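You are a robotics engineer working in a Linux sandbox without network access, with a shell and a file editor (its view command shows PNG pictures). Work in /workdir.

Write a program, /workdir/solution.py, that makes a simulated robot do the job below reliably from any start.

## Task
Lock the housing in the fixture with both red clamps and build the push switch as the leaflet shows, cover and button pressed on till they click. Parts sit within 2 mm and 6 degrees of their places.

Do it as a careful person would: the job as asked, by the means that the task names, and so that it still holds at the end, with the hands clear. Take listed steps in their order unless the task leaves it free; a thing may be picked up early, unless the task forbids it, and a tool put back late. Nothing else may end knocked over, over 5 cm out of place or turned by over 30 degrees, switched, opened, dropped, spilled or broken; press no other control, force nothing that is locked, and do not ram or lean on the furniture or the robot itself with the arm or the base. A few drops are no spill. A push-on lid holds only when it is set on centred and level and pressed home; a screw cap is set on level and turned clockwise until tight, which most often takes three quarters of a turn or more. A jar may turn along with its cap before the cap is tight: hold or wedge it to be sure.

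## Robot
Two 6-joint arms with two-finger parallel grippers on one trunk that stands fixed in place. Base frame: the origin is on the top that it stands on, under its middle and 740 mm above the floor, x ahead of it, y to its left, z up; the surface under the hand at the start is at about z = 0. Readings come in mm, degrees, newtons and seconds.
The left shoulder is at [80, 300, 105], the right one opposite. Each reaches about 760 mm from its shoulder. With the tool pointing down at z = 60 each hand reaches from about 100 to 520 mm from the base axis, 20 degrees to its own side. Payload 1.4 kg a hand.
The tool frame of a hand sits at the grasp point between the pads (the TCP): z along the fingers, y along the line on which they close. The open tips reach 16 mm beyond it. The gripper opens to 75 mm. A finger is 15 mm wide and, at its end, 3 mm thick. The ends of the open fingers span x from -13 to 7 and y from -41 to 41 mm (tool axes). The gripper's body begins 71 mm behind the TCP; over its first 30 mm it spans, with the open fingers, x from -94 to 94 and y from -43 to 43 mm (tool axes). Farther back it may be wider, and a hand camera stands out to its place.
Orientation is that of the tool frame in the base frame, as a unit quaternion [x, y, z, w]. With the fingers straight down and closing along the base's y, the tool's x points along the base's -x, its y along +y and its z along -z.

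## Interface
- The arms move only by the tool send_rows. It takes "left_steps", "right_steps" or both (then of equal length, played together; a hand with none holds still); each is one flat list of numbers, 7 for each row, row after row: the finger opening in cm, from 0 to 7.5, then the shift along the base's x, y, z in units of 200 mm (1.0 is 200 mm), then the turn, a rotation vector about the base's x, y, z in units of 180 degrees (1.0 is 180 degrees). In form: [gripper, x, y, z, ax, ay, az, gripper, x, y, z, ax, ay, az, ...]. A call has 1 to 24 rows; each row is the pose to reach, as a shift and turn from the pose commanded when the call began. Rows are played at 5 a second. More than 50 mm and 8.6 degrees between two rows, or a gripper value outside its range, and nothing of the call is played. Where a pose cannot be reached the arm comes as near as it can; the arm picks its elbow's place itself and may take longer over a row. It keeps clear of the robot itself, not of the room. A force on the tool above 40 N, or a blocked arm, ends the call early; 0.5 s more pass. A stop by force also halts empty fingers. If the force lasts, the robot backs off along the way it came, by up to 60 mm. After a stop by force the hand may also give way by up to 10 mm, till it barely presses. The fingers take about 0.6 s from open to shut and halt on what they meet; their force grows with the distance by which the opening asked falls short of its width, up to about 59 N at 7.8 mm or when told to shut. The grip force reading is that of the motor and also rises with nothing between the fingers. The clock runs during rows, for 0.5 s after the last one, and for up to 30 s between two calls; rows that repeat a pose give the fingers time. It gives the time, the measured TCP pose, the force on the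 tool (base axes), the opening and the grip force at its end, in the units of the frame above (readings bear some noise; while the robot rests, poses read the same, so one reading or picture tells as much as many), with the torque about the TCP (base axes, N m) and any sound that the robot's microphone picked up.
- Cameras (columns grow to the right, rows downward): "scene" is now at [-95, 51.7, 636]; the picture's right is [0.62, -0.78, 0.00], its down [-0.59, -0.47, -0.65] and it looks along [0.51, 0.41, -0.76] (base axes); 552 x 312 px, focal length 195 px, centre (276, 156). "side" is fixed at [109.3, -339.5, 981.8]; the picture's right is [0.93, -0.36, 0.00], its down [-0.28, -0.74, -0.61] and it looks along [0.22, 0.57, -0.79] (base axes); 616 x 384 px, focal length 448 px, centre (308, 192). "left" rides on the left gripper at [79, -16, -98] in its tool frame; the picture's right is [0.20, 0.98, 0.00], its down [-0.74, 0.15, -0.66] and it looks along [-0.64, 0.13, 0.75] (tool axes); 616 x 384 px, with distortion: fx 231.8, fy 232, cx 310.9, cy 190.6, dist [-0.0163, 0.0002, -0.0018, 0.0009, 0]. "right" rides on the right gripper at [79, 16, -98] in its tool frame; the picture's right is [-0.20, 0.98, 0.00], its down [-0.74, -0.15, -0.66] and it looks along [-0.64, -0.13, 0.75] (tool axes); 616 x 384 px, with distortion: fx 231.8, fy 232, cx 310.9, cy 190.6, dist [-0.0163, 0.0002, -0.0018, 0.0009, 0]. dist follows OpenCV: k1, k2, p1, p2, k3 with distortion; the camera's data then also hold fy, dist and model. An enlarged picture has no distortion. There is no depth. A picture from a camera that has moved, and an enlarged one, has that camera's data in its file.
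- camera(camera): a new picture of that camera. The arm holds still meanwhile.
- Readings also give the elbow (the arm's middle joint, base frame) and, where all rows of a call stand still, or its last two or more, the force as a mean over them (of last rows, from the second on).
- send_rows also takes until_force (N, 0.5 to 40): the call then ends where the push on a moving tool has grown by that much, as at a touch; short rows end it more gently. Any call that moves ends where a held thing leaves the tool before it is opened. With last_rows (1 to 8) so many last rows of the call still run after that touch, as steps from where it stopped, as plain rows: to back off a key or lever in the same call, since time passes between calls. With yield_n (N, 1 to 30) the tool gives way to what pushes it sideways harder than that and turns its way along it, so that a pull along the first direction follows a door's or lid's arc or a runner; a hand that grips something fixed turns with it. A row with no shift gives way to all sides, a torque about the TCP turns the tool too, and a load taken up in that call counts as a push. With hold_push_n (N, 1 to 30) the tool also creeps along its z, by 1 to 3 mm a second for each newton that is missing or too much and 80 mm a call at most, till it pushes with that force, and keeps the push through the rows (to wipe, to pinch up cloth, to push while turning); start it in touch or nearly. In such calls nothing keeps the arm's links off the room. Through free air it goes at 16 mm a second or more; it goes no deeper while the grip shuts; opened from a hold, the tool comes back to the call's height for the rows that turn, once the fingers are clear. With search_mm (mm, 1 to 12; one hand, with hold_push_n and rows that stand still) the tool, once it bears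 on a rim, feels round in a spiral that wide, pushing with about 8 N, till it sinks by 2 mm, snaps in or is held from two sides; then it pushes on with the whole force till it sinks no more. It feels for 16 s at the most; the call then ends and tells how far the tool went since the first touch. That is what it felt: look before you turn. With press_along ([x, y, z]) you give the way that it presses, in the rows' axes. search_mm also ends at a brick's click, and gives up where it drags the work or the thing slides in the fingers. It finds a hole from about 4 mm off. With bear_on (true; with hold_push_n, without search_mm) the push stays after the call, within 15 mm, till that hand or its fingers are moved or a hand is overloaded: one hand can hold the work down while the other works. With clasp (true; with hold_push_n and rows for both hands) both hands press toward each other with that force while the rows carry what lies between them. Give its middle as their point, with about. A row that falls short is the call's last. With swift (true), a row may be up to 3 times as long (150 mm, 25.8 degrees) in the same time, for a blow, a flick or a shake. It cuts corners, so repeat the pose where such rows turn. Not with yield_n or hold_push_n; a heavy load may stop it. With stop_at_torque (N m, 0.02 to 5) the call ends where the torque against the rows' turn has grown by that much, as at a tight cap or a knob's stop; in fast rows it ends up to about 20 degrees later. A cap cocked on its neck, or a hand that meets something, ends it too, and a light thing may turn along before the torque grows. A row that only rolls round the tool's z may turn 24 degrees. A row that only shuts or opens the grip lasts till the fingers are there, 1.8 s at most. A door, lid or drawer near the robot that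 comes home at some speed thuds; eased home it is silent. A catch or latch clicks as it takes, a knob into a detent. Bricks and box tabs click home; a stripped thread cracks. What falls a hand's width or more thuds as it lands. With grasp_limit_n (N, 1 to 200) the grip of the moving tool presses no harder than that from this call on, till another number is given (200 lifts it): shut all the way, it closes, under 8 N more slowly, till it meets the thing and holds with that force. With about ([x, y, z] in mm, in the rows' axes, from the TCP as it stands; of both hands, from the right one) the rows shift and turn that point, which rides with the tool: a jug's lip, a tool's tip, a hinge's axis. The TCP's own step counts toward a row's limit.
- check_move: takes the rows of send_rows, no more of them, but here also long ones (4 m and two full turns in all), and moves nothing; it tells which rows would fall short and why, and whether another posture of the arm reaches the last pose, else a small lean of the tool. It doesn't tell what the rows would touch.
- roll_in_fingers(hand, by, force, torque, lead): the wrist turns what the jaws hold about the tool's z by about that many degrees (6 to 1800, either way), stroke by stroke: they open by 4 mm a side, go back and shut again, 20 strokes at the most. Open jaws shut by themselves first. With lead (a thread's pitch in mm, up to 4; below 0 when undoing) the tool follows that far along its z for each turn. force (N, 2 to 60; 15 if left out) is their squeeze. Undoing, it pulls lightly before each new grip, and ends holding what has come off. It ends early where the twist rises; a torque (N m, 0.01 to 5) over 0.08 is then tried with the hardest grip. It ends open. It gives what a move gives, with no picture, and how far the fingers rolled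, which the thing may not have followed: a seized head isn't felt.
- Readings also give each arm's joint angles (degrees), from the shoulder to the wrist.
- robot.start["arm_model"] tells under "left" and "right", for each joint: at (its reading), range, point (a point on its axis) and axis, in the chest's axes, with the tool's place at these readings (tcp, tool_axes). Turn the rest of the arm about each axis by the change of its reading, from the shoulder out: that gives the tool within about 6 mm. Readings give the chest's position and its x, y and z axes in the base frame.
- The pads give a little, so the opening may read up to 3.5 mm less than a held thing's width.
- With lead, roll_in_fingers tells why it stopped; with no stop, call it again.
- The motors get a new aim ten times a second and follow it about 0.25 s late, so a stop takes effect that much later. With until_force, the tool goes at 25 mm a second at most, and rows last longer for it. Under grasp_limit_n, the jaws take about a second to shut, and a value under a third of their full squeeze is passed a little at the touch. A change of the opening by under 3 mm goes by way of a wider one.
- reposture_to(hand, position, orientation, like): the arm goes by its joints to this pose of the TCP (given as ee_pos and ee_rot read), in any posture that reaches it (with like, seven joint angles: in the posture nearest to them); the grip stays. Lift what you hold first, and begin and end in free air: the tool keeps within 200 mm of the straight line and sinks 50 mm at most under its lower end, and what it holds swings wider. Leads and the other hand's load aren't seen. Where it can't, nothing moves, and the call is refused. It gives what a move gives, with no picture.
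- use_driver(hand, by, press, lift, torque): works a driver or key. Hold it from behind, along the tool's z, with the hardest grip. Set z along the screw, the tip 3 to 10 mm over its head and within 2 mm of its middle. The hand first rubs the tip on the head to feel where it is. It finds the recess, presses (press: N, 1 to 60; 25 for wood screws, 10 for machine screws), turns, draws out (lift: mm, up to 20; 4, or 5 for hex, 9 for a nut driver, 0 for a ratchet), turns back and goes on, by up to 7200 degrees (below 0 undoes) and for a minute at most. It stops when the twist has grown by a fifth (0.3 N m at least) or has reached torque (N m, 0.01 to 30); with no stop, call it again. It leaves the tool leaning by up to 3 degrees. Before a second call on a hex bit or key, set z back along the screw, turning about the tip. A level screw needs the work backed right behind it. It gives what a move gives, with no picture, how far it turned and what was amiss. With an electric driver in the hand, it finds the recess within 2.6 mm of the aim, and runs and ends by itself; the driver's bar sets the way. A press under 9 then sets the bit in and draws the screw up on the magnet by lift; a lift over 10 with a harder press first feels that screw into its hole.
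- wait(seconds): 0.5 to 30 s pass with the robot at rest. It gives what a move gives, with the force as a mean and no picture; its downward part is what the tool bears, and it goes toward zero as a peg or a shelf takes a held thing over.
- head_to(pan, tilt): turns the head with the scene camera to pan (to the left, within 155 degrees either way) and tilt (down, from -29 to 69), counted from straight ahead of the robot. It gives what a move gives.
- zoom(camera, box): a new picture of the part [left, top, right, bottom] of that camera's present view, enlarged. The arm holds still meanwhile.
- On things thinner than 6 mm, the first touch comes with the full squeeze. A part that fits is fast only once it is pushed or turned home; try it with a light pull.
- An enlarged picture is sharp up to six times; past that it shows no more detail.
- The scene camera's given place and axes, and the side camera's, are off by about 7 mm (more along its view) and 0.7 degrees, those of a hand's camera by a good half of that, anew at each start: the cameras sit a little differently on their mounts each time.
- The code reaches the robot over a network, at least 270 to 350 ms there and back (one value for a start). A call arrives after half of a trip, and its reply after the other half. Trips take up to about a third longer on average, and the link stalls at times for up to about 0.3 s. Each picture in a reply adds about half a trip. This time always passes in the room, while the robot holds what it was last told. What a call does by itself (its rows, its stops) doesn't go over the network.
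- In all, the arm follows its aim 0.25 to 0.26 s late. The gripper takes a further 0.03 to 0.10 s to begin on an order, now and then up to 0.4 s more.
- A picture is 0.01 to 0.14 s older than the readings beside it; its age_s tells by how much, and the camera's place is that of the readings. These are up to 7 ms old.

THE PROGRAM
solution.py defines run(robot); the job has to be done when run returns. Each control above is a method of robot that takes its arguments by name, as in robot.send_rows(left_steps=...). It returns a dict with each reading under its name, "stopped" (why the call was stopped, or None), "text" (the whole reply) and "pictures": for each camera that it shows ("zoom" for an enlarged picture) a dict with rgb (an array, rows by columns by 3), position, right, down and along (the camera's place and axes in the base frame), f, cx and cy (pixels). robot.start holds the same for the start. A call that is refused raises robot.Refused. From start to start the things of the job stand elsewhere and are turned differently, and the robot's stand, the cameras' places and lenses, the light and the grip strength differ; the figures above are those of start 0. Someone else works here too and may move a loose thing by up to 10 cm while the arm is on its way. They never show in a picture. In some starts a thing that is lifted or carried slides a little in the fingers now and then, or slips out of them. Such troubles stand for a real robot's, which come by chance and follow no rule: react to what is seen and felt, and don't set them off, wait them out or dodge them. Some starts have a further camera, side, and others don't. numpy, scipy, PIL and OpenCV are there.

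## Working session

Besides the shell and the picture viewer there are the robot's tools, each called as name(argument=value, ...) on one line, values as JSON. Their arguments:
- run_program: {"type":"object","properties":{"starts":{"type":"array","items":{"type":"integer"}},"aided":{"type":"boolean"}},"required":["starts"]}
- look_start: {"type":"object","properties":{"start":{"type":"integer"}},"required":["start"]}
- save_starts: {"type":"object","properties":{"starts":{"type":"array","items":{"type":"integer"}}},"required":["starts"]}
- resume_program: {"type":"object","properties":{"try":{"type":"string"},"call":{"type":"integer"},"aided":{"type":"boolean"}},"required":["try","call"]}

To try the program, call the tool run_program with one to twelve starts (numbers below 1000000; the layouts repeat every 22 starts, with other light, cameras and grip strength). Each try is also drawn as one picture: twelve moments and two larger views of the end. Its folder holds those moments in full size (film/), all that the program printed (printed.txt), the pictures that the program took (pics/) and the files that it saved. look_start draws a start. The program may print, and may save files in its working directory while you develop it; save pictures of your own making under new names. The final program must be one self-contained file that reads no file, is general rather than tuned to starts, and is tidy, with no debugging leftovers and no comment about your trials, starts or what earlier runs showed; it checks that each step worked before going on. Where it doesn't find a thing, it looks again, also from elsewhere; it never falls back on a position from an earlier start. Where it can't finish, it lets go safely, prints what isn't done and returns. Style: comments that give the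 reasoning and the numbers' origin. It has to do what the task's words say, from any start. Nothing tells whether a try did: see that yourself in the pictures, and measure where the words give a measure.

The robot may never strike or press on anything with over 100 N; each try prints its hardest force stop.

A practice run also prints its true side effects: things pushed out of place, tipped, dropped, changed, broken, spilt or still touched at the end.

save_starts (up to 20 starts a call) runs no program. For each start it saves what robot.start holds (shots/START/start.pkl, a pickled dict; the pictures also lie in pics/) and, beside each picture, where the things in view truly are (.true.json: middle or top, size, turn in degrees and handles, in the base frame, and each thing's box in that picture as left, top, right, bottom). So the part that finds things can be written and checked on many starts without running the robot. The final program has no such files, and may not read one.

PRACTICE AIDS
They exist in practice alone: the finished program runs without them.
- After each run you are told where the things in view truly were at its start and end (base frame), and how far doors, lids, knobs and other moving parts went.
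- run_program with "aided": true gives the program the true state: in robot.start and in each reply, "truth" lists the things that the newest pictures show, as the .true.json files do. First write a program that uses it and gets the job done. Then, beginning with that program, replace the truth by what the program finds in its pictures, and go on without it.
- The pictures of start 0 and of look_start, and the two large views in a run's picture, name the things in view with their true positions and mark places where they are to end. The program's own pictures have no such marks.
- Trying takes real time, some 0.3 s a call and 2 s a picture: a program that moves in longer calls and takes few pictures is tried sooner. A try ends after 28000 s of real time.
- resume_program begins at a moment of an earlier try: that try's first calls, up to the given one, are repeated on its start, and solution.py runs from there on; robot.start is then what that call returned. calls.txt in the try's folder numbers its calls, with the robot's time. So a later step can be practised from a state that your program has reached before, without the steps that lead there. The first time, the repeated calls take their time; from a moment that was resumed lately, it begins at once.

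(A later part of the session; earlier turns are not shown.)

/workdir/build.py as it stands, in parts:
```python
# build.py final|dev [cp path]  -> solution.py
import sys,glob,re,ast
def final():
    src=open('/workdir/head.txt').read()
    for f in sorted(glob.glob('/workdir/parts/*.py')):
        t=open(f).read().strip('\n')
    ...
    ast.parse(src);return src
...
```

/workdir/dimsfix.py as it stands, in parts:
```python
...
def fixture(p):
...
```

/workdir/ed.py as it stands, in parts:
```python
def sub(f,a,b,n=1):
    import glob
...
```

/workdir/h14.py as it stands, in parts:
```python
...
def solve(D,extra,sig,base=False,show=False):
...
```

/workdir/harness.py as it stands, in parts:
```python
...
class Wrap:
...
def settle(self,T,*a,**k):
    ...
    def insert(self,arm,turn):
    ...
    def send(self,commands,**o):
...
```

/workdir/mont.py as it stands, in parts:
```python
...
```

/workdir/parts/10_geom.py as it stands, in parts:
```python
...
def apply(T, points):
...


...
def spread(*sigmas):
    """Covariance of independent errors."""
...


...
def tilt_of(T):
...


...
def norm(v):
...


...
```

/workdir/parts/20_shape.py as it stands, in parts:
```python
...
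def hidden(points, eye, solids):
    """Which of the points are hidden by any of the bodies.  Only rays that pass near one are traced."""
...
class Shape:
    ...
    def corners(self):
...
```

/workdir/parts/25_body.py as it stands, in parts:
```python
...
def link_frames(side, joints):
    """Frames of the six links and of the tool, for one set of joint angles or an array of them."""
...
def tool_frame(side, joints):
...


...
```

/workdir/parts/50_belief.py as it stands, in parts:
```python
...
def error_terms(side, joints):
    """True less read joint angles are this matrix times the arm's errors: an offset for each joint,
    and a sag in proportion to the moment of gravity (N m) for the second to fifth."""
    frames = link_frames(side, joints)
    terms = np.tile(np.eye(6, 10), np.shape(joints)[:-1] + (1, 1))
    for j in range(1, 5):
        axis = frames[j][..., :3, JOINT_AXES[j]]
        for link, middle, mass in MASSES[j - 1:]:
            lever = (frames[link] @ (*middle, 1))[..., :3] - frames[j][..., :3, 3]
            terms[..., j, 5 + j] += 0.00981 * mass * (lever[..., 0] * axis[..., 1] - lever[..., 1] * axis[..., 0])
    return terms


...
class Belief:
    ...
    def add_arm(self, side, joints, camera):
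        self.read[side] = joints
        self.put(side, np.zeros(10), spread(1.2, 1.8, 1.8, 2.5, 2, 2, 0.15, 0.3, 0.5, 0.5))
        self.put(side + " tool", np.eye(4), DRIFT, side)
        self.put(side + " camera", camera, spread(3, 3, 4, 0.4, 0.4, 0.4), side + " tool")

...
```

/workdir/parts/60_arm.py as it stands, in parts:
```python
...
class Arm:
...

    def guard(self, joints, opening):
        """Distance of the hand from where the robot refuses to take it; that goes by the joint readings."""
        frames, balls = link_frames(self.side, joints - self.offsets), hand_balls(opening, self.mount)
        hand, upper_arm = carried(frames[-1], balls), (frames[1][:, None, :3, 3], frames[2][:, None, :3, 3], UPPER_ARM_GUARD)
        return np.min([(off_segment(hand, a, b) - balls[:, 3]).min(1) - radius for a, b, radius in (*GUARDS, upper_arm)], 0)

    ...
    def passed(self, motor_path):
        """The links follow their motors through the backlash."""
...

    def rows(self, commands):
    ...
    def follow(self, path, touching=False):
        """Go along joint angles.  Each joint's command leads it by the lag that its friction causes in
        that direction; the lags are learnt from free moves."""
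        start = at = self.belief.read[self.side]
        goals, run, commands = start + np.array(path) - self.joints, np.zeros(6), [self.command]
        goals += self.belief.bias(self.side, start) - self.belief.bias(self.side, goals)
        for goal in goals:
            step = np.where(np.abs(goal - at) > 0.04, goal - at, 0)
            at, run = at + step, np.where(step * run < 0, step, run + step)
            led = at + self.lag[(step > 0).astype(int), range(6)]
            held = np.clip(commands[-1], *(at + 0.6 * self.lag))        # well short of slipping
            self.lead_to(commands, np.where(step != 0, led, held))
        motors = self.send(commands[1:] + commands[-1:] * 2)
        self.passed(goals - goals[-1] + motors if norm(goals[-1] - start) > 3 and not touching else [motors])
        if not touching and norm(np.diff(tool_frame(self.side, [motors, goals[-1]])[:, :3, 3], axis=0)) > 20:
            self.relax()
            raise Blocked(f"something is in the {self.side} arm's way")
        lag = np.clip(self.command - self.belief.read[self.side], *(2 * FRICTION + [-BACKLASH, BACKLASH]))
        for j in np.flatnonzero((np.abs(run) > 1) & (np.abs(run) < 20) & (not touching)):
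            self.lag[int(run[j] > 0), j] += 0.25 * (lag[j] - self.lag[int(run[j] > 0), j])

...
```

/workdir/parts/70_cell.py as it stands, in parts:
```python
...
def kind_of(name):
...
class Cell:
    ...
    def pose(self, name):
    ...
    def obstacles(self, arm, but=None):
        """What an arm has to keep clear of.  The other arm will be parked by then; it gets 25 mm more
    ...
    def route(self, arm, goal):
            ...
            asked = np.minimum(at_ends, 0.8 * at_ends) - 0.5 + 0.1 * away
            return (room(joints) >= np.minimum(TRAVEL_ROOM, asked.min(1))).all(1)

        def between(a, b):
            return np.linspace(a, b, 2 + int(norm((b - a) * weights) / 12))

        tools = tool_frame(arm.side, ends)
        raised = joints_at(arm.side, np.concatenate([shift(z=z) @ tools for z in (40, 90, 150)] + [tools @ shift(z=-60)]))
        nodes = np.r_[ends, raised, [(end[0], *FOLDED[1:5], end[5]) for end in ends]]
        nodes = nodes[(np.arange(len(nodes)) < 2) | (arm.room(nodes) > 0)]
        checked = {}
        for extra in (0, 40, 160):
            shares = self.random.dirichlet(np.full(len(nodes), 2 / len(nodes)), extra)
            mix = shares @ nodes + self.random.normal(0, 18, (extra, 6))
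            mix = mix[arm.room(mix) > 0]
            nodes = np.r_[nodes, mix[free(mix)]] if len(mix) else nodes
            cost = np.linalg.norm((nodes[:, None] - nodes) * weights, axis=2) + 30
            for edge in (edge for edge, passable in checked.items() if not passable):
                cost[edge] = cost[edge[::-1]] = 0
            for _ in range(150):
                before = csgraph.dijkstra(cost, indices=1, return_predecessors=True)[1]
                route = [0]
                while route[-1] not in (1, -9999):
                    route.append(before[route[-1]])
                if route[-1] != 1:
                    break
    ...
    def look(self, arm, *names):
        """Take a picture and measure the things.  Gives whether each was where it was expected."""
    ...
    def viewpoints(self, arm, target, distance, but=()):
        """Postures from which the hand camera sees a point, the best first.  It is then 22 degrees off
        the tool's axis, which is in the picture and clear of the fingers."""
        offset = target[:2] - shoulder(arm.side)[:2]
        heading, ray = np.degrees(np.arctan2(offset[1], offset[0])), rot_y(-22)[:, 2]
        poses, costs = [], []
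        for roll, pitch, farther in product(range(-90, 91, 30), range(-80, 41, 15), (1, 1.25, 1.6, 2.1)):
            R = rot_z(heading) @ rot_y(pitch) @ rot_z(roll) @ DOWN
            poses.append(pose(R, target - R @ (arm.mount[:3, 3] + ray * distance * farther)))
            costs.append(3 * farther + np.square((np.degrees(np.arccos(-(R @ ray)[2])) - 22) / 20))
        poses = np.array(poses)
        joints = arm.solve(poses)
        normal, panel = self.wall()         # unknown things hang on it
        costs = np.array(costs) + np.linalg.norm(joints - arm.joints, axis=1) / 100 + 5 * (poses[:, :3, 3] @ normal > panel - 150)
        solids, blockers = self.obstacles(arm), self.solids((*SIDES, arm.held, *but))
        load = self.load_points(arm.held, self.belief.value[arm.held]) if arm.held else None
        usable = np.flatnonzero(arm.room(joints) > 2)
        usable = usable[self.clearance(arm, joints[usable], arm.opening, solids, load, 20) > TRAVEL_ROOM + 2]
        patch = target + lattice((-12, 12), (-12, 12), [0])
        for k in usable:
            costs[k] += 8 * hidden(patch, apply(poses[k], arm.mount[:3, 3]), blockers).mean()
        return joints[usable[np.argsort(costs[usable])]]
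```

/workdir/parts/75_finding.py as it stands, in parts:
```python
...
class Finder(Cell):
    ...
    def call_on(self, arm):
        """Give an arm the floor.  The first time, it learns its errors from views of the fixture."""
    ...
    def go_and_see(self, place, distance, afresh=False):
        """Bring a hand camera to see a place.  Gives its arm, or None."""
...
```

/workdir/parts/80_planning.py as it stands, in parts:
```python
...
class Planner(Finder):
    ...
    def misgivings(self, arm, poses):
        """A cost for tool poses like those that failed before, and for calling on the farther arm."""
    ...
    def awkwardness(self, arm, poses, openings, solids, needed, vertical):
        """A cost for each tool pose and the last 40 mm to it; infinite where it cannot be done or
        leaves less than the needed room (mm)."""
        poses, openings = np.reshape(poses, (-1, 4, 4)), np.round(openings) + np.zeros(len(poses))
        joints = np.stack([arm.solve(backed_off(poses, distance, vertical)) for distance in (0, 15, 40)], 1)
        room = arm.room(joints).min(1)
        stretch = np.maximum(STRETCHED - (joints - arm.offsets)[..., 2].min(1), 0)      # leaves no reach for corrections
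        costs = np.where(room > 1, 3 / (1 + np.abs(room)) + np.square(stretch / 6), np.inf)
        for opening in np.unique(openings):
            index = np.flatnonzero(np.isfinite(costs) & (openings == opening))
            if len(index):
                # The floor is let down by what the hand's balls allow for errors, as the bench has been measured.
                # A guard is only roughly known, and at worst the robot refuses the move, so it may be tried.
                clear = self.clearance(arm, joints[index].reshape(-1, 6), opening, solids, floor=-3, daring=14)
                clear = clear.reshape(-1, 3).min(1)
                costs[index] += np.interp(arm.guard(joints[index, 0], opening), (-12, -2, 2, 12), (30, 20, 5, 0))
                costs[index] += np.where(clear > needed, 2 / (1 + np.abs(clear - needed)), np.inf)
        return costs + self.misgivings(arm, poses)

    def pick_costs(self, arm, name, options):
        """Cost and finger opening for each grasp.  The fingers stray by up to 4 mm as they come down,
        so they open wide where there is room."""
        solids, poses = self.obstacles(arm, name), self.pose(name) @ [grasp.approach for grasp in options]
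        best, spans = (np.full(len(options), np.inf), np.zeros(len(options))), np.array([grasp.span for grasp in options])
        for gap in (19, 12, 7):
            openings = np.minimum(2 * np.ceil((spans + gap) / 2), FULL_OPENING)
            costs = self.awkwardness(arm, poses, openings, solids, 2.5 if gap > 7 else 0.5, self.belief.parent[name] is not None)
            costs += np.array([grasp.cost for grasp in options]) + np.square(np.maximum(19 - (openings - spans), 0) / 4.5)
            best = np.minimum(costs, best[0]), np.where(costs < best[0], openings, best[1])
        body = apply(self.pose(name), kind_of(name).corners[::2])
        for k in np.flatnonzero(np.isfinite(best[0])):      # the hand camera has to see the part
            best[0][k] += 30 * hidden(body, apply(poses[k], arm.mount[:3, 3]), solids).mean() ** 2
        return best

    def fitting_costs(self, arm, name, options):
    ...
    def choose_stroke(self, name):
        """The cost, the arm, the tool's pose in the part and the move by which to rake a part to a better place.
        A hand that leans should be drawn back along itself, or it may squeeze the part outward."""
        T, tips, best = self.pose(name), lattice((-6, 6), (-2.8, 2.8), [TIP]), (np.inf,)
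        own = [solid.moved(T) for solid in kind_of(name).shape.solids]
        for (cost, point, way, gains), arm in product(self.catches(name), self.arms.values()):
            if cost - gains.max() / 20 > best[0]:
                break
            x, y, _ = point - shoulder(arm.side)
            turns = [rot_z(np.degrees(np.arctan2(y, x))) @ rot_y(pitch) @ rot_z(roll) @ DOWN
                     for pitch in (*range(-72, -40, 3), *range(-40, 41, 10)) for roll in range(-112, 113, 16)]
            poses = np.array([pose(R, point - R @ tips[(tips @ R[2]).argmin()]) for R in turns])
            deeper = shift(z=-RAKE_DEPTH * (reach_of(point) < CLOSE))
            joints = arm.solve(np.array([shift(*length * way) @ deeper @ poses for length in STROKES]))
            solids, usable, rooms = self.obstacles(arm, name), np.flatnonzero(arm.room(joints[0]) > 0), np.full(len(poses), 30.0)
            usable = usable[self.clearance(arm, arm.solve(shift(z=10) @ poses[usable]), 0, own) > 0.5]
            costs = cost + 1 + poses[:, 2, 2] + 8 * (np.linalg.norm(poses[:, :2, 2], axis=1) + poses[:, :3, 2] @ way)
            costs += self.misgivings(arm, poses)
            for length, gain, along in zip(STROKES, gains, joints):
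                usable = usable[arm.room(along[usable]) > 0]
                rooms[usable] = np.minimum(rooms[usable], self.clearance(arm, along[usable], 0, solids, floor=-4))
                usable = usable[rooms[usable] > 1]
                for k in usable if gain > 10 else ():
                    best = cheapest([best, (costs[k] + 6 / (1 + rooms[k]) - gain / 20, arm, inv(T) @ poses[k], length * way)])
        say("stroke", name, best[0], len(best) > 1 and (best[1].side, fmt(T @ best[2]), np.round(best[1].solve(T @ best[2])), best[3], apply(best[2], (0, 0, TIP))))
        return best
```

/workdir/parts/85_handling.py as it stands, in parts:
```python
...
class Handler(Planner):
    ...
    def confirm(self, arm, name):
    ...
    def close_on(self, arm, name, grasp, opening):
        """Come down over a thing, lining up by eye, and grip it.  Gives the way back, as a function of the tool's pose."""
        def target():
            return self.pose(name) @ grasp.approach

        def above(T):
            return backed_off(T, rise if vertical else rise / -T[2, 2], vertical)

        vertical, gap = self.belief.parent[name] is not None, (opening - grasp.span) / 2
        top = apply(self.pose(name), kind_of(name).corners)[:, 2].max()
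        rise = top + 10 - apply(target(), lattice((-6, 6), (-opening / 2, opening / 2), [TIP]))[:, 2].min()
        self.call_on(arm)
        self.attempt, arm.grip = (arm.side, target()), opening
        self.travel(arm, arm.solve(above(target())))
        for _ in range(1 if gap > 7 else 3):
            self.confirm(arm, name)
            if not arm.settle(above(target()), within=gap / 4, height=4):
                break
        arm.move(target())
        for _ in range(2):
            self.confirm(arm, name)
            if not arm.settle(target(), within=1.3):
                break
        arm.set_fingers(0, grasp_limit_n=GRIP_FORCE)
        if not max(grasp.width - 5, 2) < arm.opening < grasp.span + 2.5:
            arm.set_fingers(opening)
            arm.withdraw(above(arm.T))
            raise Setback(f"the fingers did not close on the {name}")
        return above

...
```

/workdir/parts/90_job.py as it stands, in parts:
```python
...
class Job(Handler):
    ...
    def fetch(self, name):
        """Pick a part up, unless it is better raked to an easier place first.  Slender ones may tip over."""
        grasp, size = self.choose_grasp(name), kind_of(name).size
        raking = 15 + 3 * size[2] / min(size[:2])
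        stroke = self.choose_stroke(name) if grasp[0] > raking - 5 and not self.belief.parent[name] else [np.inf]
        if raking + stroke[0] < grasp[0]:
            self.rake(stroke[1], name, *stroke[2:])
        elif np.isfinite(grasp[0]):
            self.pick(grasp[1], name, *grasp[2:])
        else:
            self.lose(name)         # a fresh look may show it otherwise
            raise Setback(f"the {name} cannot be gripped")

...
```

```bash
cd /workdir && rm -rf parts_bak_ctx12 && cp -r parts parts_bak_ctx12 && cat ed.py && python3 - <<'EOF'
from ed import *
sub('50','''    """True less read joint angles are this matrix times the arm's errors: an offset for each joint,
    and a sag in proportion to the moment of gravity (N m) for the second to fifth."""
    frames = link_frames(side, joints)
    terms = np.tile(np.eye(6, 10), np.shape(joints)[:-1] + (1, 1))
''','''    """True less read joint angles are this matrix times the arm's errors: an offset for each joint,
    a sag in proportion to the moment of gravity (N m) for the second to fifth, and a tilt of the
    whole arm, which acts like a turn of the shoulder or the wrist as the arm swings round."""
    frames = link_frames(side, joints)
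    terms = np.tile(np.eye(6, 12), np.shape(joints)[:-1] + (1, 1))
    terms[..., [1, 4], 10:] = frames[0][..., :2, :2]
''')
sub('50','np.zeros(10), spread(1.2, 1.8, 1.8, 2.5, 2, 2, 0.15, 0.3, 0.5, 0.5))','np.zeros(12), spread(1.2, 1.8, 1.8, 2.5, 2, 2, 0.15, 0.3, 0.5, 0.5, 0.9, 0.4))')
sub('60','''    def guard(self, joints, opening):''','''    def strain(self, joints):
        """A cost for a nearly stretched elbow.  It leaves no reach for corrections, and the hand strays up and down."""
        return np.square(np.maximum(STRETCHED - (joints - self.offsets)[..., 2], 0) / 6)

    def guard(self, joints, opening):''')
sub('60','''        motors = self.send(commands[1:] + commands[-1:] * 2)
        self.passed(goals''','''        # After a stretch the joints wander for another second, and may stick with the hand 27 mm off.
        restless = min(command[2] for command in commands[-15:]) < STRETCHED
        motors = self.send(commands[1:] + commands[-1:] * (7 if restless else 2))
        self.passed(goals''')
sub('60','''        if not touching and norm(np.diff(tool_frame(self.side, [motors, goals[-1]])[:, :3, 3], axis=0)) > 20:
''','''        miss = norm(np.diff(tool_frame(self.side, [motors, goals[-1]])[:, :3, 3], axis=0))
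        if not touching and miss > (35 if restless else 20):
''')
sub('60','(np.abs(run) < 20) & (not touching))','(np.abs(run) < 20) & (not (touching or restless)))')
sub('80','''        stretch = np.maximum(STRETCHED - (joints - arm.offsets)[..., 2].min(1), 0)      # leaves no reach for corrections
        costs = np.where(room > 1, 3 / (1 + np.abs(room)) + np.square(stretch / 6), np.inf)
''','''        costs = np.where(room > 1, 3 / (1 + np.abs(room)) + arm.strain(joints).max(1), np.inf)
''')
sub('80','''            costs += self.misgivings(arm, poses)
''','''            costs += self.misgivings(arm, poses) + np.minimum(arm.strain(joints[0]), 2)     # a good catch matters more
''')
sub('80','''        body = apply(self.pose(name), kind_of(name).corners[::2])
        for k in np.flatnonzero(np.isfinite(best[0])):      # the hand camera has to see the part
            best[0][k] += 30 * hidden(body, apply(poses[k], arm.mount[:3, 3]), solids).mean() ** 2
        return best
''','''        usable = np.isfinite(best[0])
        best[0][usable] += np.minimum(30 * self.concealment(arm, name, poses[usable]) ** 2, 12)
        return best
''')
sub('80','''    def pick_costs(self''','''    def concealment(self, arm, name, poses):
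        """For each tool pose, the share of a thing that other things hide from the hand camera."""
        body, solids = apply(self.pose(name), kind_of(name).corners[::2]), self.obstacles(arm, name)
        return np.array([hidden(body, apply(T, arm.mount[:3, 3]), solids).mean() for T in poses])

    def pick_costs(self''')
sub('70','''        costs = np.array(costs) + np.linalg.norm(joints - arm.joints, axis=1) / 100 + 5 * (poses[:, :3, 3] @ normal > panel - 150)
''','''        costs += arm.strain(joints) + np.linalg.norm(joints - arm.joints, axis=1) / 100
        costs += 5 * (poses[:, :3, 3] @ normal > panel - 150)
''')
sub('70','''        poses = np.array(poses)
        joints = arm.solve(poses)''','''        poses, costs = np.array(poses), np.array(costs)
        joints = arm.solve(poses)''')
sub('70','''        nodes = np.r_[ends, raised, [''','''        nodes = np.r_[ends, raised, ends - (0, 8, 0, 0, 0, 0), [''')
sub('70','''axis=2) + 30
''','''axis=2) + 30 + 30 * arm.strain(nodes)
''')
sub('85','''        vertical, gap = self.belief.parent[name] is not None, (opening - grasp.span) / 2
''','''        def take_sight():
            if blind:
                self.look(arm, "fixture", name)
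            else:
                self.confirm(arm, name)

        # If the thing will be hidden, the hand steers by the fixture.  So both are first measured from one place.
        blind = self.concealment(arm, name, [target(), above(target())]).max() > 0.7
        onlooker = blind and self.go_and_see(apply(self.pose(name), kind_of(name).coloured.mean(0)), 150)
        if onlooker:
            self.look(onlooker, "fixture")
            self.confirm(onlooker, name)
        vertical, gap = self.belief.parent[name] is not None, (opening - grasp.span) / 2
''')
sub('85','''        for _ in range(1 if gap > 7 else 3):
            self.confirm(arm, name)''','''        for _ in range(1 if gap > 7 and not blind else 3):
            take_sight()''')
sub('85','''        for _ in range(2):
            self.confirm(arm, name)
            if not arm.settle(target()''','''        for _ in range(2):
            take_sight()
            if not arm.settle(target()''')
s=open('/workdir/parts/85_handling.py').read()
a=s.index("        vertical, gap = self.belief.parent");b=s.index("        self.call_on(arm)\n        self.attempt, arm.grip = (arm.side, target())")
blk=s[a:b];s=s[:a]+s[b:];c=s.index("        # If the thing will be hidden");s=s[:c]+blk+s[c:]
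open('/workdir/parts/85_handling.py','w').write(s)
sub('90','''Slender ones may tip over."""''','''Slender ones may tip over,
        and one that has done so has to be stood up wherever it lies."""''')
sub('90','raking = 15 + 3 * size[2] / min(size[:2])','raking = 15 + 3 * size[2] / min(size[:2]) + STAGING * tilt_of(self.pose(name)) / 60')
EOF
sed -n 22,70p parts/85_handling.py
cat >> harness.py <<'EOF'
def upgrade(job):
    B=job.belief
    for side in SIDES:
        if len(B.value[side])==10:
            k=B.rows[side].stop;P=np.insert(np.insert(B.P,[k,k],0,0),[k,k],0,1);P[k,k],P[k+1,k+1]=.1**2,.1**2;B.P=P
            B.rows={n:slice(r.start+2*(r.start>=k),r.stop+2*(r.stop>=k)) for n,r in B.rows.items()};B.value[side]=np.r_[B.value[side],0,0]
    return job
_restore=restore
def restore(robot,path): return upgrade(_restore(robot,path))
EOF
python3 build.py dev 'runs/055_start148/cp_367.pkl'
```

```text
def sub(f,a,b,n=1):
    import glob
    p=glob.glob(f'/workdir/parts/{f}*.py')[0];s=open(p).read()
    assert s.count(a)>=1,(f,a[:60]);assert n==0 or s.count(a)==n,(f,a[:60],s.count(a))
    open(p,'w').write(s.replace(a,b))
def between(f,a,z,b):
    import glob
    p=glob.glob(f'/workdir/parts/{f}*.py')[0];s=open(p).read()
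    i=s.index(a);j=s.index(z,i) if z else len(s);open(p,'w').write(s[:i]+b+s[j:])
            raise Setback(f"the {name} is not where it was")

    def close_on(self, arm, name, grasp, opening):
        """Come down over a thing, lining up by eye, and grip it.  Gives the way back, as a function of the tool's pose."""
        def target():
            return self.pose(name) @ grasp.approach

        def above(T):
            return backed_off(T, rise if vertical else rise / -T[2, 2], vertical)

        def take_sight():
            if blind:
                self.look(arm, "fixture", name)
            else:
                self.confirm(arm, name)

        vertical, gap = self.belief.parent[name] is not None, (opening - grasp.span) / 2
        top = apply(self.pose(name), kind_of(name).corners)[:, 2].max()
        rise = top + 10 - apply(target(), lattice((-6, 6), (-opening / 2, opening / 2), [TIP]))[:, 2].min()
        # If the thing will be hidden, the hand steers by the fixture.  So both are first measured from one place.
        blind = self.concealment(arm, name, [target(), above(target())]).max() > 0.7
        onlooker = blind and self.go_and_see(apply(self.pose(name), kind_of(name).coloured.mean(0)), 150)
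        if onlooker:
            self.look(onlooker, "fixture")
            self.confirm(onlooker, name)
        self.call_on(arm)
        self.attempt, arm.grip = (arm.side, target()), opening
        self.travel(arm, arm.solve(above(target())))
        for _ in range(1 if gap > 7 and not blind else 3):
            take_sight()
            if not arm.settle(above(target()), within=gap / 4, height=4):
                break
        arm.move(target())
        for _ in range(2):
            take_sight()
            if not arm.settle(target(), within=1.3):
                break
        arm.set_fingers(0, grasp_limit_n=GRIP_FORCE)
        if not max(grasp.width - 5, 2) < arm.opening < grasp.span + 2.5:
            arm.set_fingers(opening)
            arm.withdraw(above(arm.T))
            raise Setback(f"the fingers did not close on the {name}")
        return above

    def pick(self, arm, name, grasp, opening):
        above, self.source = self.close_on(arm, name, grasp, opening), self.pose(name)
        # The pads have centred the part and turned it square to themselves.
        T, pad = self.belief.relative(arm.tool, name)[0], apply(grasp.T, PAD)
        square = Rotation.align_vectors([[0, 1, 0]], [T[:3, :3] @ grasp.T[:3, 1]])[0].as_matrix() @ T[:3, :3]
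```

resume_program(try="055_start148", call=367)

```text
start 148: the program ran to its end; ended at 962 s after 131 calls; force stops 0; side effects: none; picture: runs/060_start148/film.png
truly, at the start (base frame, mm): long switch housing middle [331.0, 396.0, 11.0], turned 20.0 degrees; orange mains terminal middle [547.0, 194.0, 13.0], turned -17.0 degrees; green load terminal middle [381.0, 85.0, 15.0], turned -103.0 degrees; contact unit middle [518.0, 344.0, 20.0], turned -15.0 degrees; cord grip middle [211.0, 219.0, 12.0], turned -107.0 degrees; cord grip middle [193.0, 120.0, 12.0], turned 23.0 degrees; pilot lamp middle [460.0, 264.0, 16.0], turned 93.0 degrees; switch cover middle [153.0, -112.0, 10.0], turned -108.0 degrees; button cap middle [182.0, -236.0, 8.0], turned -148.0 degrees; left swing clamp middle [371.0, 199.0, 83.0], turned to 0.0 degrees (shut 90.0, open 0.0); leaflet middle [448.0, -127.0, 133.0], turned -103.0 degrees; right swing clamp middle [253.0, 82.0, 83.0], turned to 0.0 degrees (shut 90.0, open 0.0)
truly, at the end (base frame, mm): long switch housing middle [315.0, 137.0, 73.0], turned -135.0 degrees; orange mains terminal middle [334.0, 167.0, 82.0], turned -135.0 degrees; green load terminal middle [286.0, 119.0, 82.0], turned -135.0 degrees; contact unit middle [311.0, 142.0, 89.0], turned -135.0 degrees; cord grip middle [303.0, 101.0, 81.0], turned -135.0 degrees; cord grip middle [351.0, 149.0, 81.0], turned -135.0 degrees; pilot lamp middle [327.0, 125.0, 85.0], turned 141.0 degrees; switch cover middle [315.0, 137.0, 89.0], turned -135.0 degrees; button cap middle [311.0, 142.0, 109.0], turned -112.0 degrees; left swing clamp middle [371.0, 194.0, 83.0], turned to 90.0 degrees (shut 90.0, open 0.0); right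 swing clamp middle [259.0, 82.0, 83.0], turned to 90.0 degrees (shut 90.0, open 0.0); leaflet middle [448.0, -127.0, 133.0], turned -103.0 degrees
truly, parts that move: left swing clamp turns from 90 (shut) to 0 (open) degrees: 0 at the start, 0 to 90 on the way, 90 at the end; right swing clamp turns from 90 (shut) to 0 (open) degrees: 0 at the start, 0 to 90 on the way, 90 at the end
the switch is built and clamped
```

```bash
cd /workdir && d=$(ls -d runs/060* | tail -1); head -60 $d/trace.txt | cut -c1-200
```

```text
[367] ADVANCE lamp clock 730.0
[367] choice lamp 14.9 ('left', '(0.0 0.0 35.4 | 46.6 -173.9 -0.0)', '(0.0 0.0 0.0 | 0.0 0.0 0.0)', np.float64(32.0))
[367]    route left [-10.  34. -25. -14.   0. -55.] 2 0.1s
[369]    fit fixture sup 0.55 mer 0.53 L2641 f372 off (1.0 -1.8 -0.5 | -1.2 -0.0 -0.6) sig 4.2 0.9 1.5s
[370]    fit lamp sup 0.63 mer 0.61 L1108 f1383 off (0.9 -1.3 -0.8 | -0.3 -0.5 0.3) sig 3.0 4.4 0.2s
[370]    route left [ -2.  41. -25. -15.  -1.  27.] 2 0.0s
[372]    fit fixture sup 0.70 mer 0.70 L268 f232 off (1.5 -0.5 1.5 | -0.1 -0.2 0.2) sig 4.1 0.9 0.2s
[372]    fit lamp sup 0.00 mer 0.00 L0 f232 off (0.0 0.0 0.0 | 0.0 0.0 0.0) sig 1.3 1.6 0.1s
[374]    settle (0.0 -2.3 -4.8 | 0.4 -0.9 -1.1) -> (0.7 -1.6 0.2 | 0.1 -0.2 -0.7) in 2
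[375]    fit fixture sup 0.69 mer 0.69 L253 f232 off (0.2 0.1 0.2 | -0.0 -0.0 0.1) sig 1.9 0.8 0.3s
[375]    fit lamp sup 0.00 mer 0.00 L0 f232 off (0.0 0.0 0.0 | 0.0 0.0 0.0) sig 1.3 1.6 0.1s
[375]    settle (0.5 -1.8 0.4 | 0.1 -0.2 -0.7) -> (0.5 -1.8 0.4 | 0.1 -0.2 -0.7) in 0
[377]    fit fixture sup 0.69 mer 0.69 L295 f232 off (0.1 0.5 -0.0 | 0.0 -0.1 0.2) sig 2.4 0.8 0.3s
[377]    fit lamp sup 0.00 mer 0.00 L0 f232 off (0.0 0.0 0.0 | 0.0 0.0 0.0) sig 1.3 1.6 0.1s
[377]    settle (0.9 -1.1 0.9 | -0.2 0.3 -0.1) -> (0.9 -1.1 0.9 | -0.2 0.3 -0.1) in 0
[378] closed 10.8 11.6 11.6
[380]    fit lamp sup 0.51 mer 0.51 L524 f1389 off (-0.6 -0.4 -0.6 | -0.9 1.6 -0.0) sig 1.8 2.7 0.6s
[380] ADVANCE lamp clock 752.7
[380] deliver lamp inf 9.891874612625298 (380.0 400.0 0.0 | 0.0 0.0 60.0)
[380]    route left [ 23.  18.   8. -26.   1.  67.] 2 0.1s
[387]    fit lamp sup 0.56 mer 0.56 L985 f1138 off (1.6 1.9 -1.0 | -0.2 0.4 3.3) sig 6.7 6.1 0.2s
[387] ADVANCE lamp clock 769.6
[387] choice lamp 1.1 ('left', '(0.0 2.0 36.2 | 122.0 122.0 -10.7)', '(0.0 0.0 0.0 | 0.0 0.0 0.0)', np.float64(32.0))
[387]    route left [ 17.  15.  12. -34.  -7. -43.] 2 0.0s
[389]    fit lamp sup 0.56 mer 0.55 L1212 f1323 off (0.9 -0.5 -1.3 | 0.6 -0.3 -1.0) sig 4.2 2.1 0.2s
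[390]    settle (-1.7 -3.6 4.6 | 0.5 0.2 1.1) -> (-0.3 -2.6 3.7 | 0.4 0.2 0.0) in 1
[392]    fit lamp sup 0.58 mer 0.58 L1246 f1249 off (-0.0 -0.9 -0.4 | 0.1 -0.1 -0.4) sig 2.2 1.3 0.2s
[393]    settle (-0.0 -2.3 2.1 | 0.3 0.4 0.3) -> (-0.8 -0.5 -1.3 | -0.4 0.2 0.4) in 1
[394]    fit lamp sup 0.59 mer 0.59 L1302 f1262 off (0.2 0.1 -0.3 | 0.0 -0.1 -0.2) sig 1.7 1.0 0.1s
[396]    settle (-0.3 -0.5 -1.5 | -0.4 0.3 0.6) -> (-0.1 0.1 -1.4 | -0.5 0.4 0.6) in 2
[397] closed 10.8 11.6 11.6
[399]    fit lamp sup 0.49 mer 0.48 L994 f1276 off (0.3 0.3 -0.6 | 0.5 -0.7 -0.2) sig 1.8 2.7 0.7s
[399] ADVANCE lamp clock 789.8
[399] deliver lamp 0.7605862080502994 inf False
[399]    route left [-33.  10.  -1. -20.  -3. -12.] 2 0.2s
[401]    fit fixture sup 0.50 mer 0.50 L3280 f469 off (0.7 0.7 0.0 | 0.2 -0.4 0.1) sig 3.6 0.9 1.7s
[401]    fit housing sup 0.49 mer 0.44 L2840 f469 off (0.2 0.5 -0.2 | 0.3 0.6 0.4) sig 0.5 0.3 0.1s
[401]    fit lamp sup 0.63 mer 0.63 L363 f469 off (-0.0 -0.3 -0.5 | -0.2 0.0 -0.0) sig 1.3 1.7 0.1s
[403]    settle (4.5 -0.3 20.3 | 0.2 -0.8 -0.6) -> (0.3 0.6 0.7 | 0.3 0.5 -0.1) in 2
[404]    fit fixture sup 0.48 mer 0.47 L3402 f468 off (-0.1 -0.2 0.2 | 0.1 -0.2 -0.1) sig 1.9 0.5 1.8s
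[404]    fit housing sup 0.49 mer 0.47 L2868 f468 off (-0.2 0.0 0.5 | -0.2 -0.2 0.0) sig 0.5 0.2 0.1s
[404]    fit lamp sup 0.70 mer 0.70 L371 f468 off (-0.0 -0.3 -0.4 | -0.1 0.1 -0.0) sig 1.4 1.8 0.2s
[406]    settle (0.6 0.9 0.7 | 0.5 0.7 -0.1) -> (-0.8 0.2 0.9 | 0.8 0.3 0.1) in 2
[407]    fit fixture sup 0.50 mer 0.49 L3198 f480 off (0.1 -0.4 -0.5 | 0.1 0.0 -0.1) sig 0.7 0.2 1.7s
[407]    fit housing sup 0.48 mer 0.48 L2900 f480 off (-0.1 -0.0 0.3 | -0.2 -0.1 0.0) sig 0.4 0.2 0.0s
[407]    fit lamp sup 0.69 mer 0.69 L383 f480 off (0.0 -0.2 -0.4 | -0.0 0.1 -0.0) sig 1.5 1.8 0.1s
[407]    settle (-0.5 0.0 0.7 | 0.8 0.4 0.1) -> (-0.5 0.0 0.7 | 0.8 0.4 0.1) in 0
[407] entry (0.5 0.0 5.0 | -1.4 -0.9 0.3)
[408] down (-0.3 0.0 5.7 | -0.4 -0.5 0.0) 11.5 []
[409]    fit fixture sup 0.47 mer 0.47 L2883 f514 off (0.8 0.5 -0.6 | 0.2 -0.0 -0.1) sig 1.5 0.4 1.7s
[409]    fit housing sup 0.48 mer 0.46 L3324 f514 off (-0.1 -0.1 0.5 | -0.3 -0.0 0.1) sig 0.4 0.2 0.1s
[409]    fit lamp sup 0.52 mer 0.52 L161 f514 off (0.0 0.1 -0.2 | 0.4 0.0 -0.0) sig 1.5 1.8 0.8s
[409] seen (0.5 -0.0 5.9 | -0.2 -0.5 0.0)
[413]    fit fixture sup 0.47 mer 0.47 L3592 f549 off (0.3 -0.1 0.1 | 0.0 0.0 -0.1) sig 1.8 0.5 1.7s
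[413]    fit housing sup 0.50 mer 0.48 L3366 f549 off (-0.2 0.1 0.6 | -0.2 -0.1 0.0) sig 0.4 0.2 0.1s
[413]    fit lamp sup 0.56 mer 0.56 L330 f549 off (0.5 -0.2 -0.8 | 0.7 0.0 0.0) sig 2.1 1.2 0.5s
[413] seat lamp (-0.3 -0.0 -0.1 | 0.1 -0.7 -180.0)
[413] ADVANCE cover clock 819.7
[413] choice cover 1.6 ('left', '(-2.0 0.0 22.2 | 0.0 170.0 0.0)', '(0.0 0.0 0.0 | 0.0 0.0 0.0)', np.float64(75.0))
[413]    route left [-78.  35. -14. -29.  -5. -30.] 2 0.1s
```

```bash
cd /workdir && python3 mont.py v/a.png 2 0.75 runs/060_start148/fits/{369,377,407,413}.jpg; for f in runs/05[0356]_*/trace.txt; do echo -n "$f "; grep "fit fixture" $f | sed 's/.*mer \([-0-9.]*\) .*/\1/' | sort -n | awk '{a[NR]=$1} END{print a[1],a[2],a[int(NR/10)+1],a[int(NR/2)]}'; done
```

```text
runs/050_start102/trace.txt    
runs/050_start104/trace.txt 0.55 0.63 0.55 0.65
runs/050_start105/trace.txt 0.48 0.49 0.52 0.62
runs/050_start106/trace.txt    
runs/050_start107/trace.txt 0.40 0.44 0.50 0.57
runs/050_start108/trace.txt    
runs/050_start109/trace.txt 0.47 0.47 0.49 0.62
runs/050_start93/trace.txt 0.45 0.46 0.47 0.67
runs/050_start94/trace.txt    
runs/050_start96/trace.txt 0.48 0.48 0.52 0.61
runs/050_start98/trace.txt 0.42 0.43 0.55 0.62
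runs/050_start99/trace.txt    
runs/053_start116/trace.txt 0.46 0.47 0.52 0.61
runs/053_start121/trace.txt 0.47 0.50 0.52 0.57
runs/053_start124/trace.txt 0.45 0.46 0.48 0.64
runs/053_start128/trace.txt 0.48 0.48 0.52 0.60
runs/053_start130/trace.txt 0.51 0.52 0.54 0.62
runs/055_start133/trace.txt 0.42 0.48 0.50 0.60
runs/055_start145/trace.txt 0.43 0.45 0.47 0.56
runs/055_start148/trace.txt 0.46 0.47 0.48 0.55
runs/055_start149/trace.txt 0.49 0.50 0.52 0.62
runs/055_start151/trace.txt 0.50 0.53 0.56 0.69
runs/055_start153/trace.txt 0.45 0.48 0.51 0.66
runs/056_start134/trace.txt 0.46 0.46 0.48 0.60
runs/056_start135/trace.txt 0.47 0.48 0.53 0.60
runs/056_start136/trace.txt 0.47 0.49 0.52 0.63
runs/056_start137/trace.txt 0.39 0.46 0.47 0.60
runs/056_start141/trace.txt 0.48 0.48 0.51 0.59
runs/056_start147/trace.txt 0.45 0.46 0.49 0.58
```

View /workdir/v/a.png

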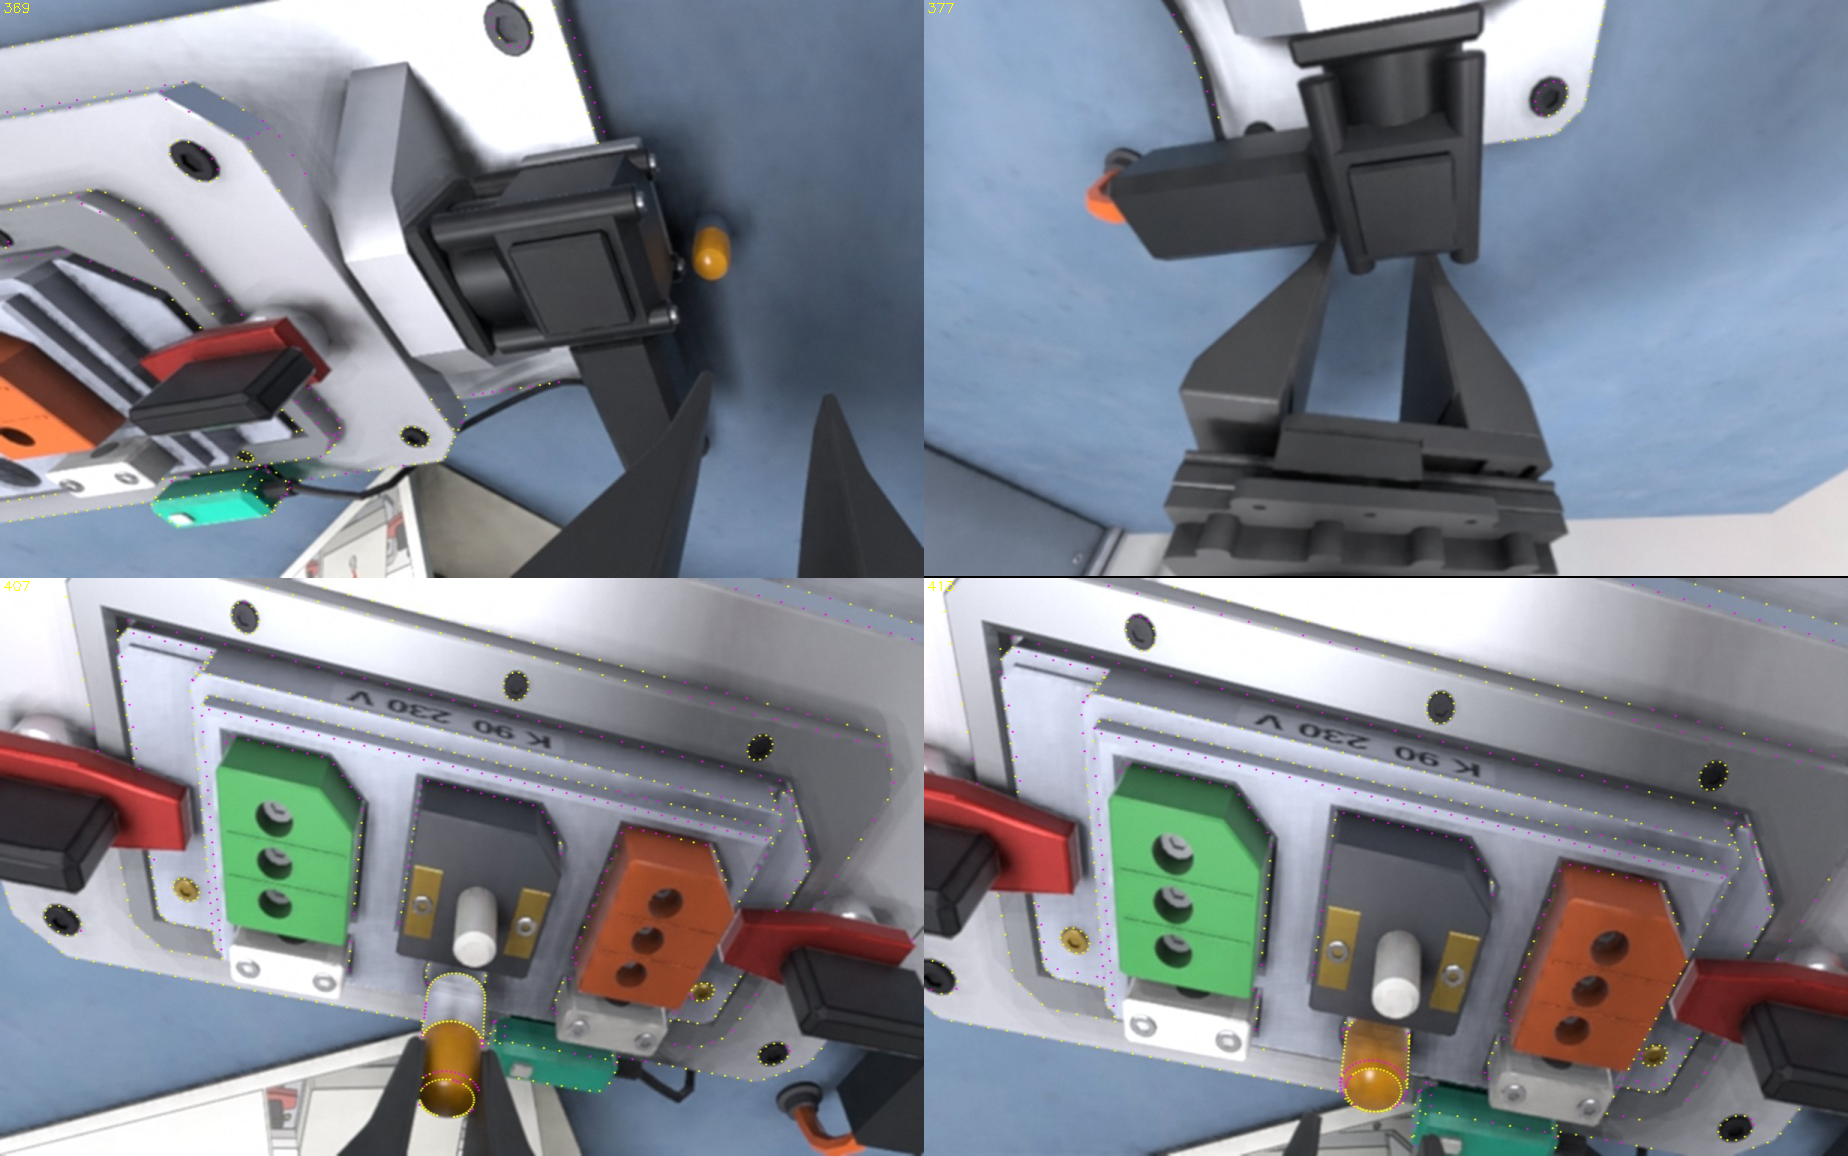

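```bash
cd /workdir && grep -c "fixture cannot" runs/0[45]*/trace.txt | grep -v ":0"; for f in runs/04[6-9]_*/trace.txt runs/05[0356]_*/trace.txt; do echo -n "$f "; awk '/deliver housing/{p=1} /ADVANCE left clamp/{exit} p' $f | grep "fit fixture" | sed 's/.*mer \([-0-9.]*\) .*/\1/' | sort -n | tr '\n' ' '; echo; done | cut -c1-100; python3 build.py dev; python3 -c "
for l in (13,16,10,20,11,17): print(l,154+l)"
```

```text
runs/046_start56/trace.txt 
runs/048_start55/trace.txt 
runs/049_start73/trace.txt 0.62 0.63 0.64 0.65 0.69 
runs/049_start77/trace.txt 0.55 0.65 0.66 0.66 0.67 0.69 0.72 
runs/049_start78/trace.txt 0.57 0.61 0.62 0.66 
runs/049_start79/trace.txt 0.59 0.61 0.63 0.63 0.66 
runs/049_start80/trace.txt 0.71 0.75 0.82 0.82 0.85 
runs/049_start83/trace.txt 0.53 0.56 0.56 0.57 0.59 
runs/050_start102/trace.txt 
runs/050_start104/trace.txt 0.55 0.63 0.63 0.65 
runs/050_start105/trace.txt 0.57 0.60 0.62 0.63 
runs/050_start106/trace.txt 
runs/050_start107/trace.txt 0.71 0.72 0.78 0.80 
runs/050_start108/trace.txt 
runs/050_start109/trace.txt 0.70 0.71 0.71 0.72 0.75 
runs/050_start93/trace.txt 0.59 0.61 0.62 0.62 0.62 0.63 0.64 
runs/050_start94/trace.txt 
runs/050_start96/trace.txt 0.64 0.65 0.66 0.71 
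runs/050_start98/trace.txt 0.75 0.76 0.78 0.82 0.82 
runs/050_start99/trace.txt 
runs/053_start116/trace.txt 0.63 0.63 0.64 0.67 0.69 
runs/053_start121/trace.txt 0.59 0.62 0.63 0.63 0.63 0.64 0.65 
runs/053_start124/trace.txt 0.68 0.70 0.78 0.79 0.80 
runs/053_start128/trace.txt 0.58 0.59 0.60 0.61 0.61 0.61 0.61 
runs/053_start130/trace.txt 0.62 0.64 0.66 0.67 
runs/055_start133/trace.txt 0.54 0.55 0.59 0.59 
runs/055_start145/trace.txt 0.61 0.61 0.62 0.63 0.63 0.68 
runs/055_start148/trace.txt 0.58 0.59 0.63 0.65 0.68 
runs/055_start149/trace.txt 0.55 0.56 0.60 0.60 0.61 0.65 
runs/055_start151/trace.txt 0.74 0.75 0.76 0.77 0.77 0.78 0.83 
runs/055_start153/trace.txt 0.67 0.72 0.73 0.75 0.79 0.79 
runs/056_start134/trace.txt 0.70 0.70 0.74 0.75 0.76 0.77 0.78 
runs/056_start135/trace.txt 0.64 0.65 0.67 0.68 0.69 
runs/056_start136/trace.txt 0.59 0.61 0.62 0.63 
runs/056_start137/trace.txt 0.56 0.57 0.57 0.60 0.63 
runs/056_start141/trace.txt 0.59 0.61 0.62 0.65 0.65 0.66 0.73 
runs/056_start147/trace.txt 0.56 0.57 0.58 0.60 0.62 
13 167
16 170
10 164
20 174
11 165
17 171
```

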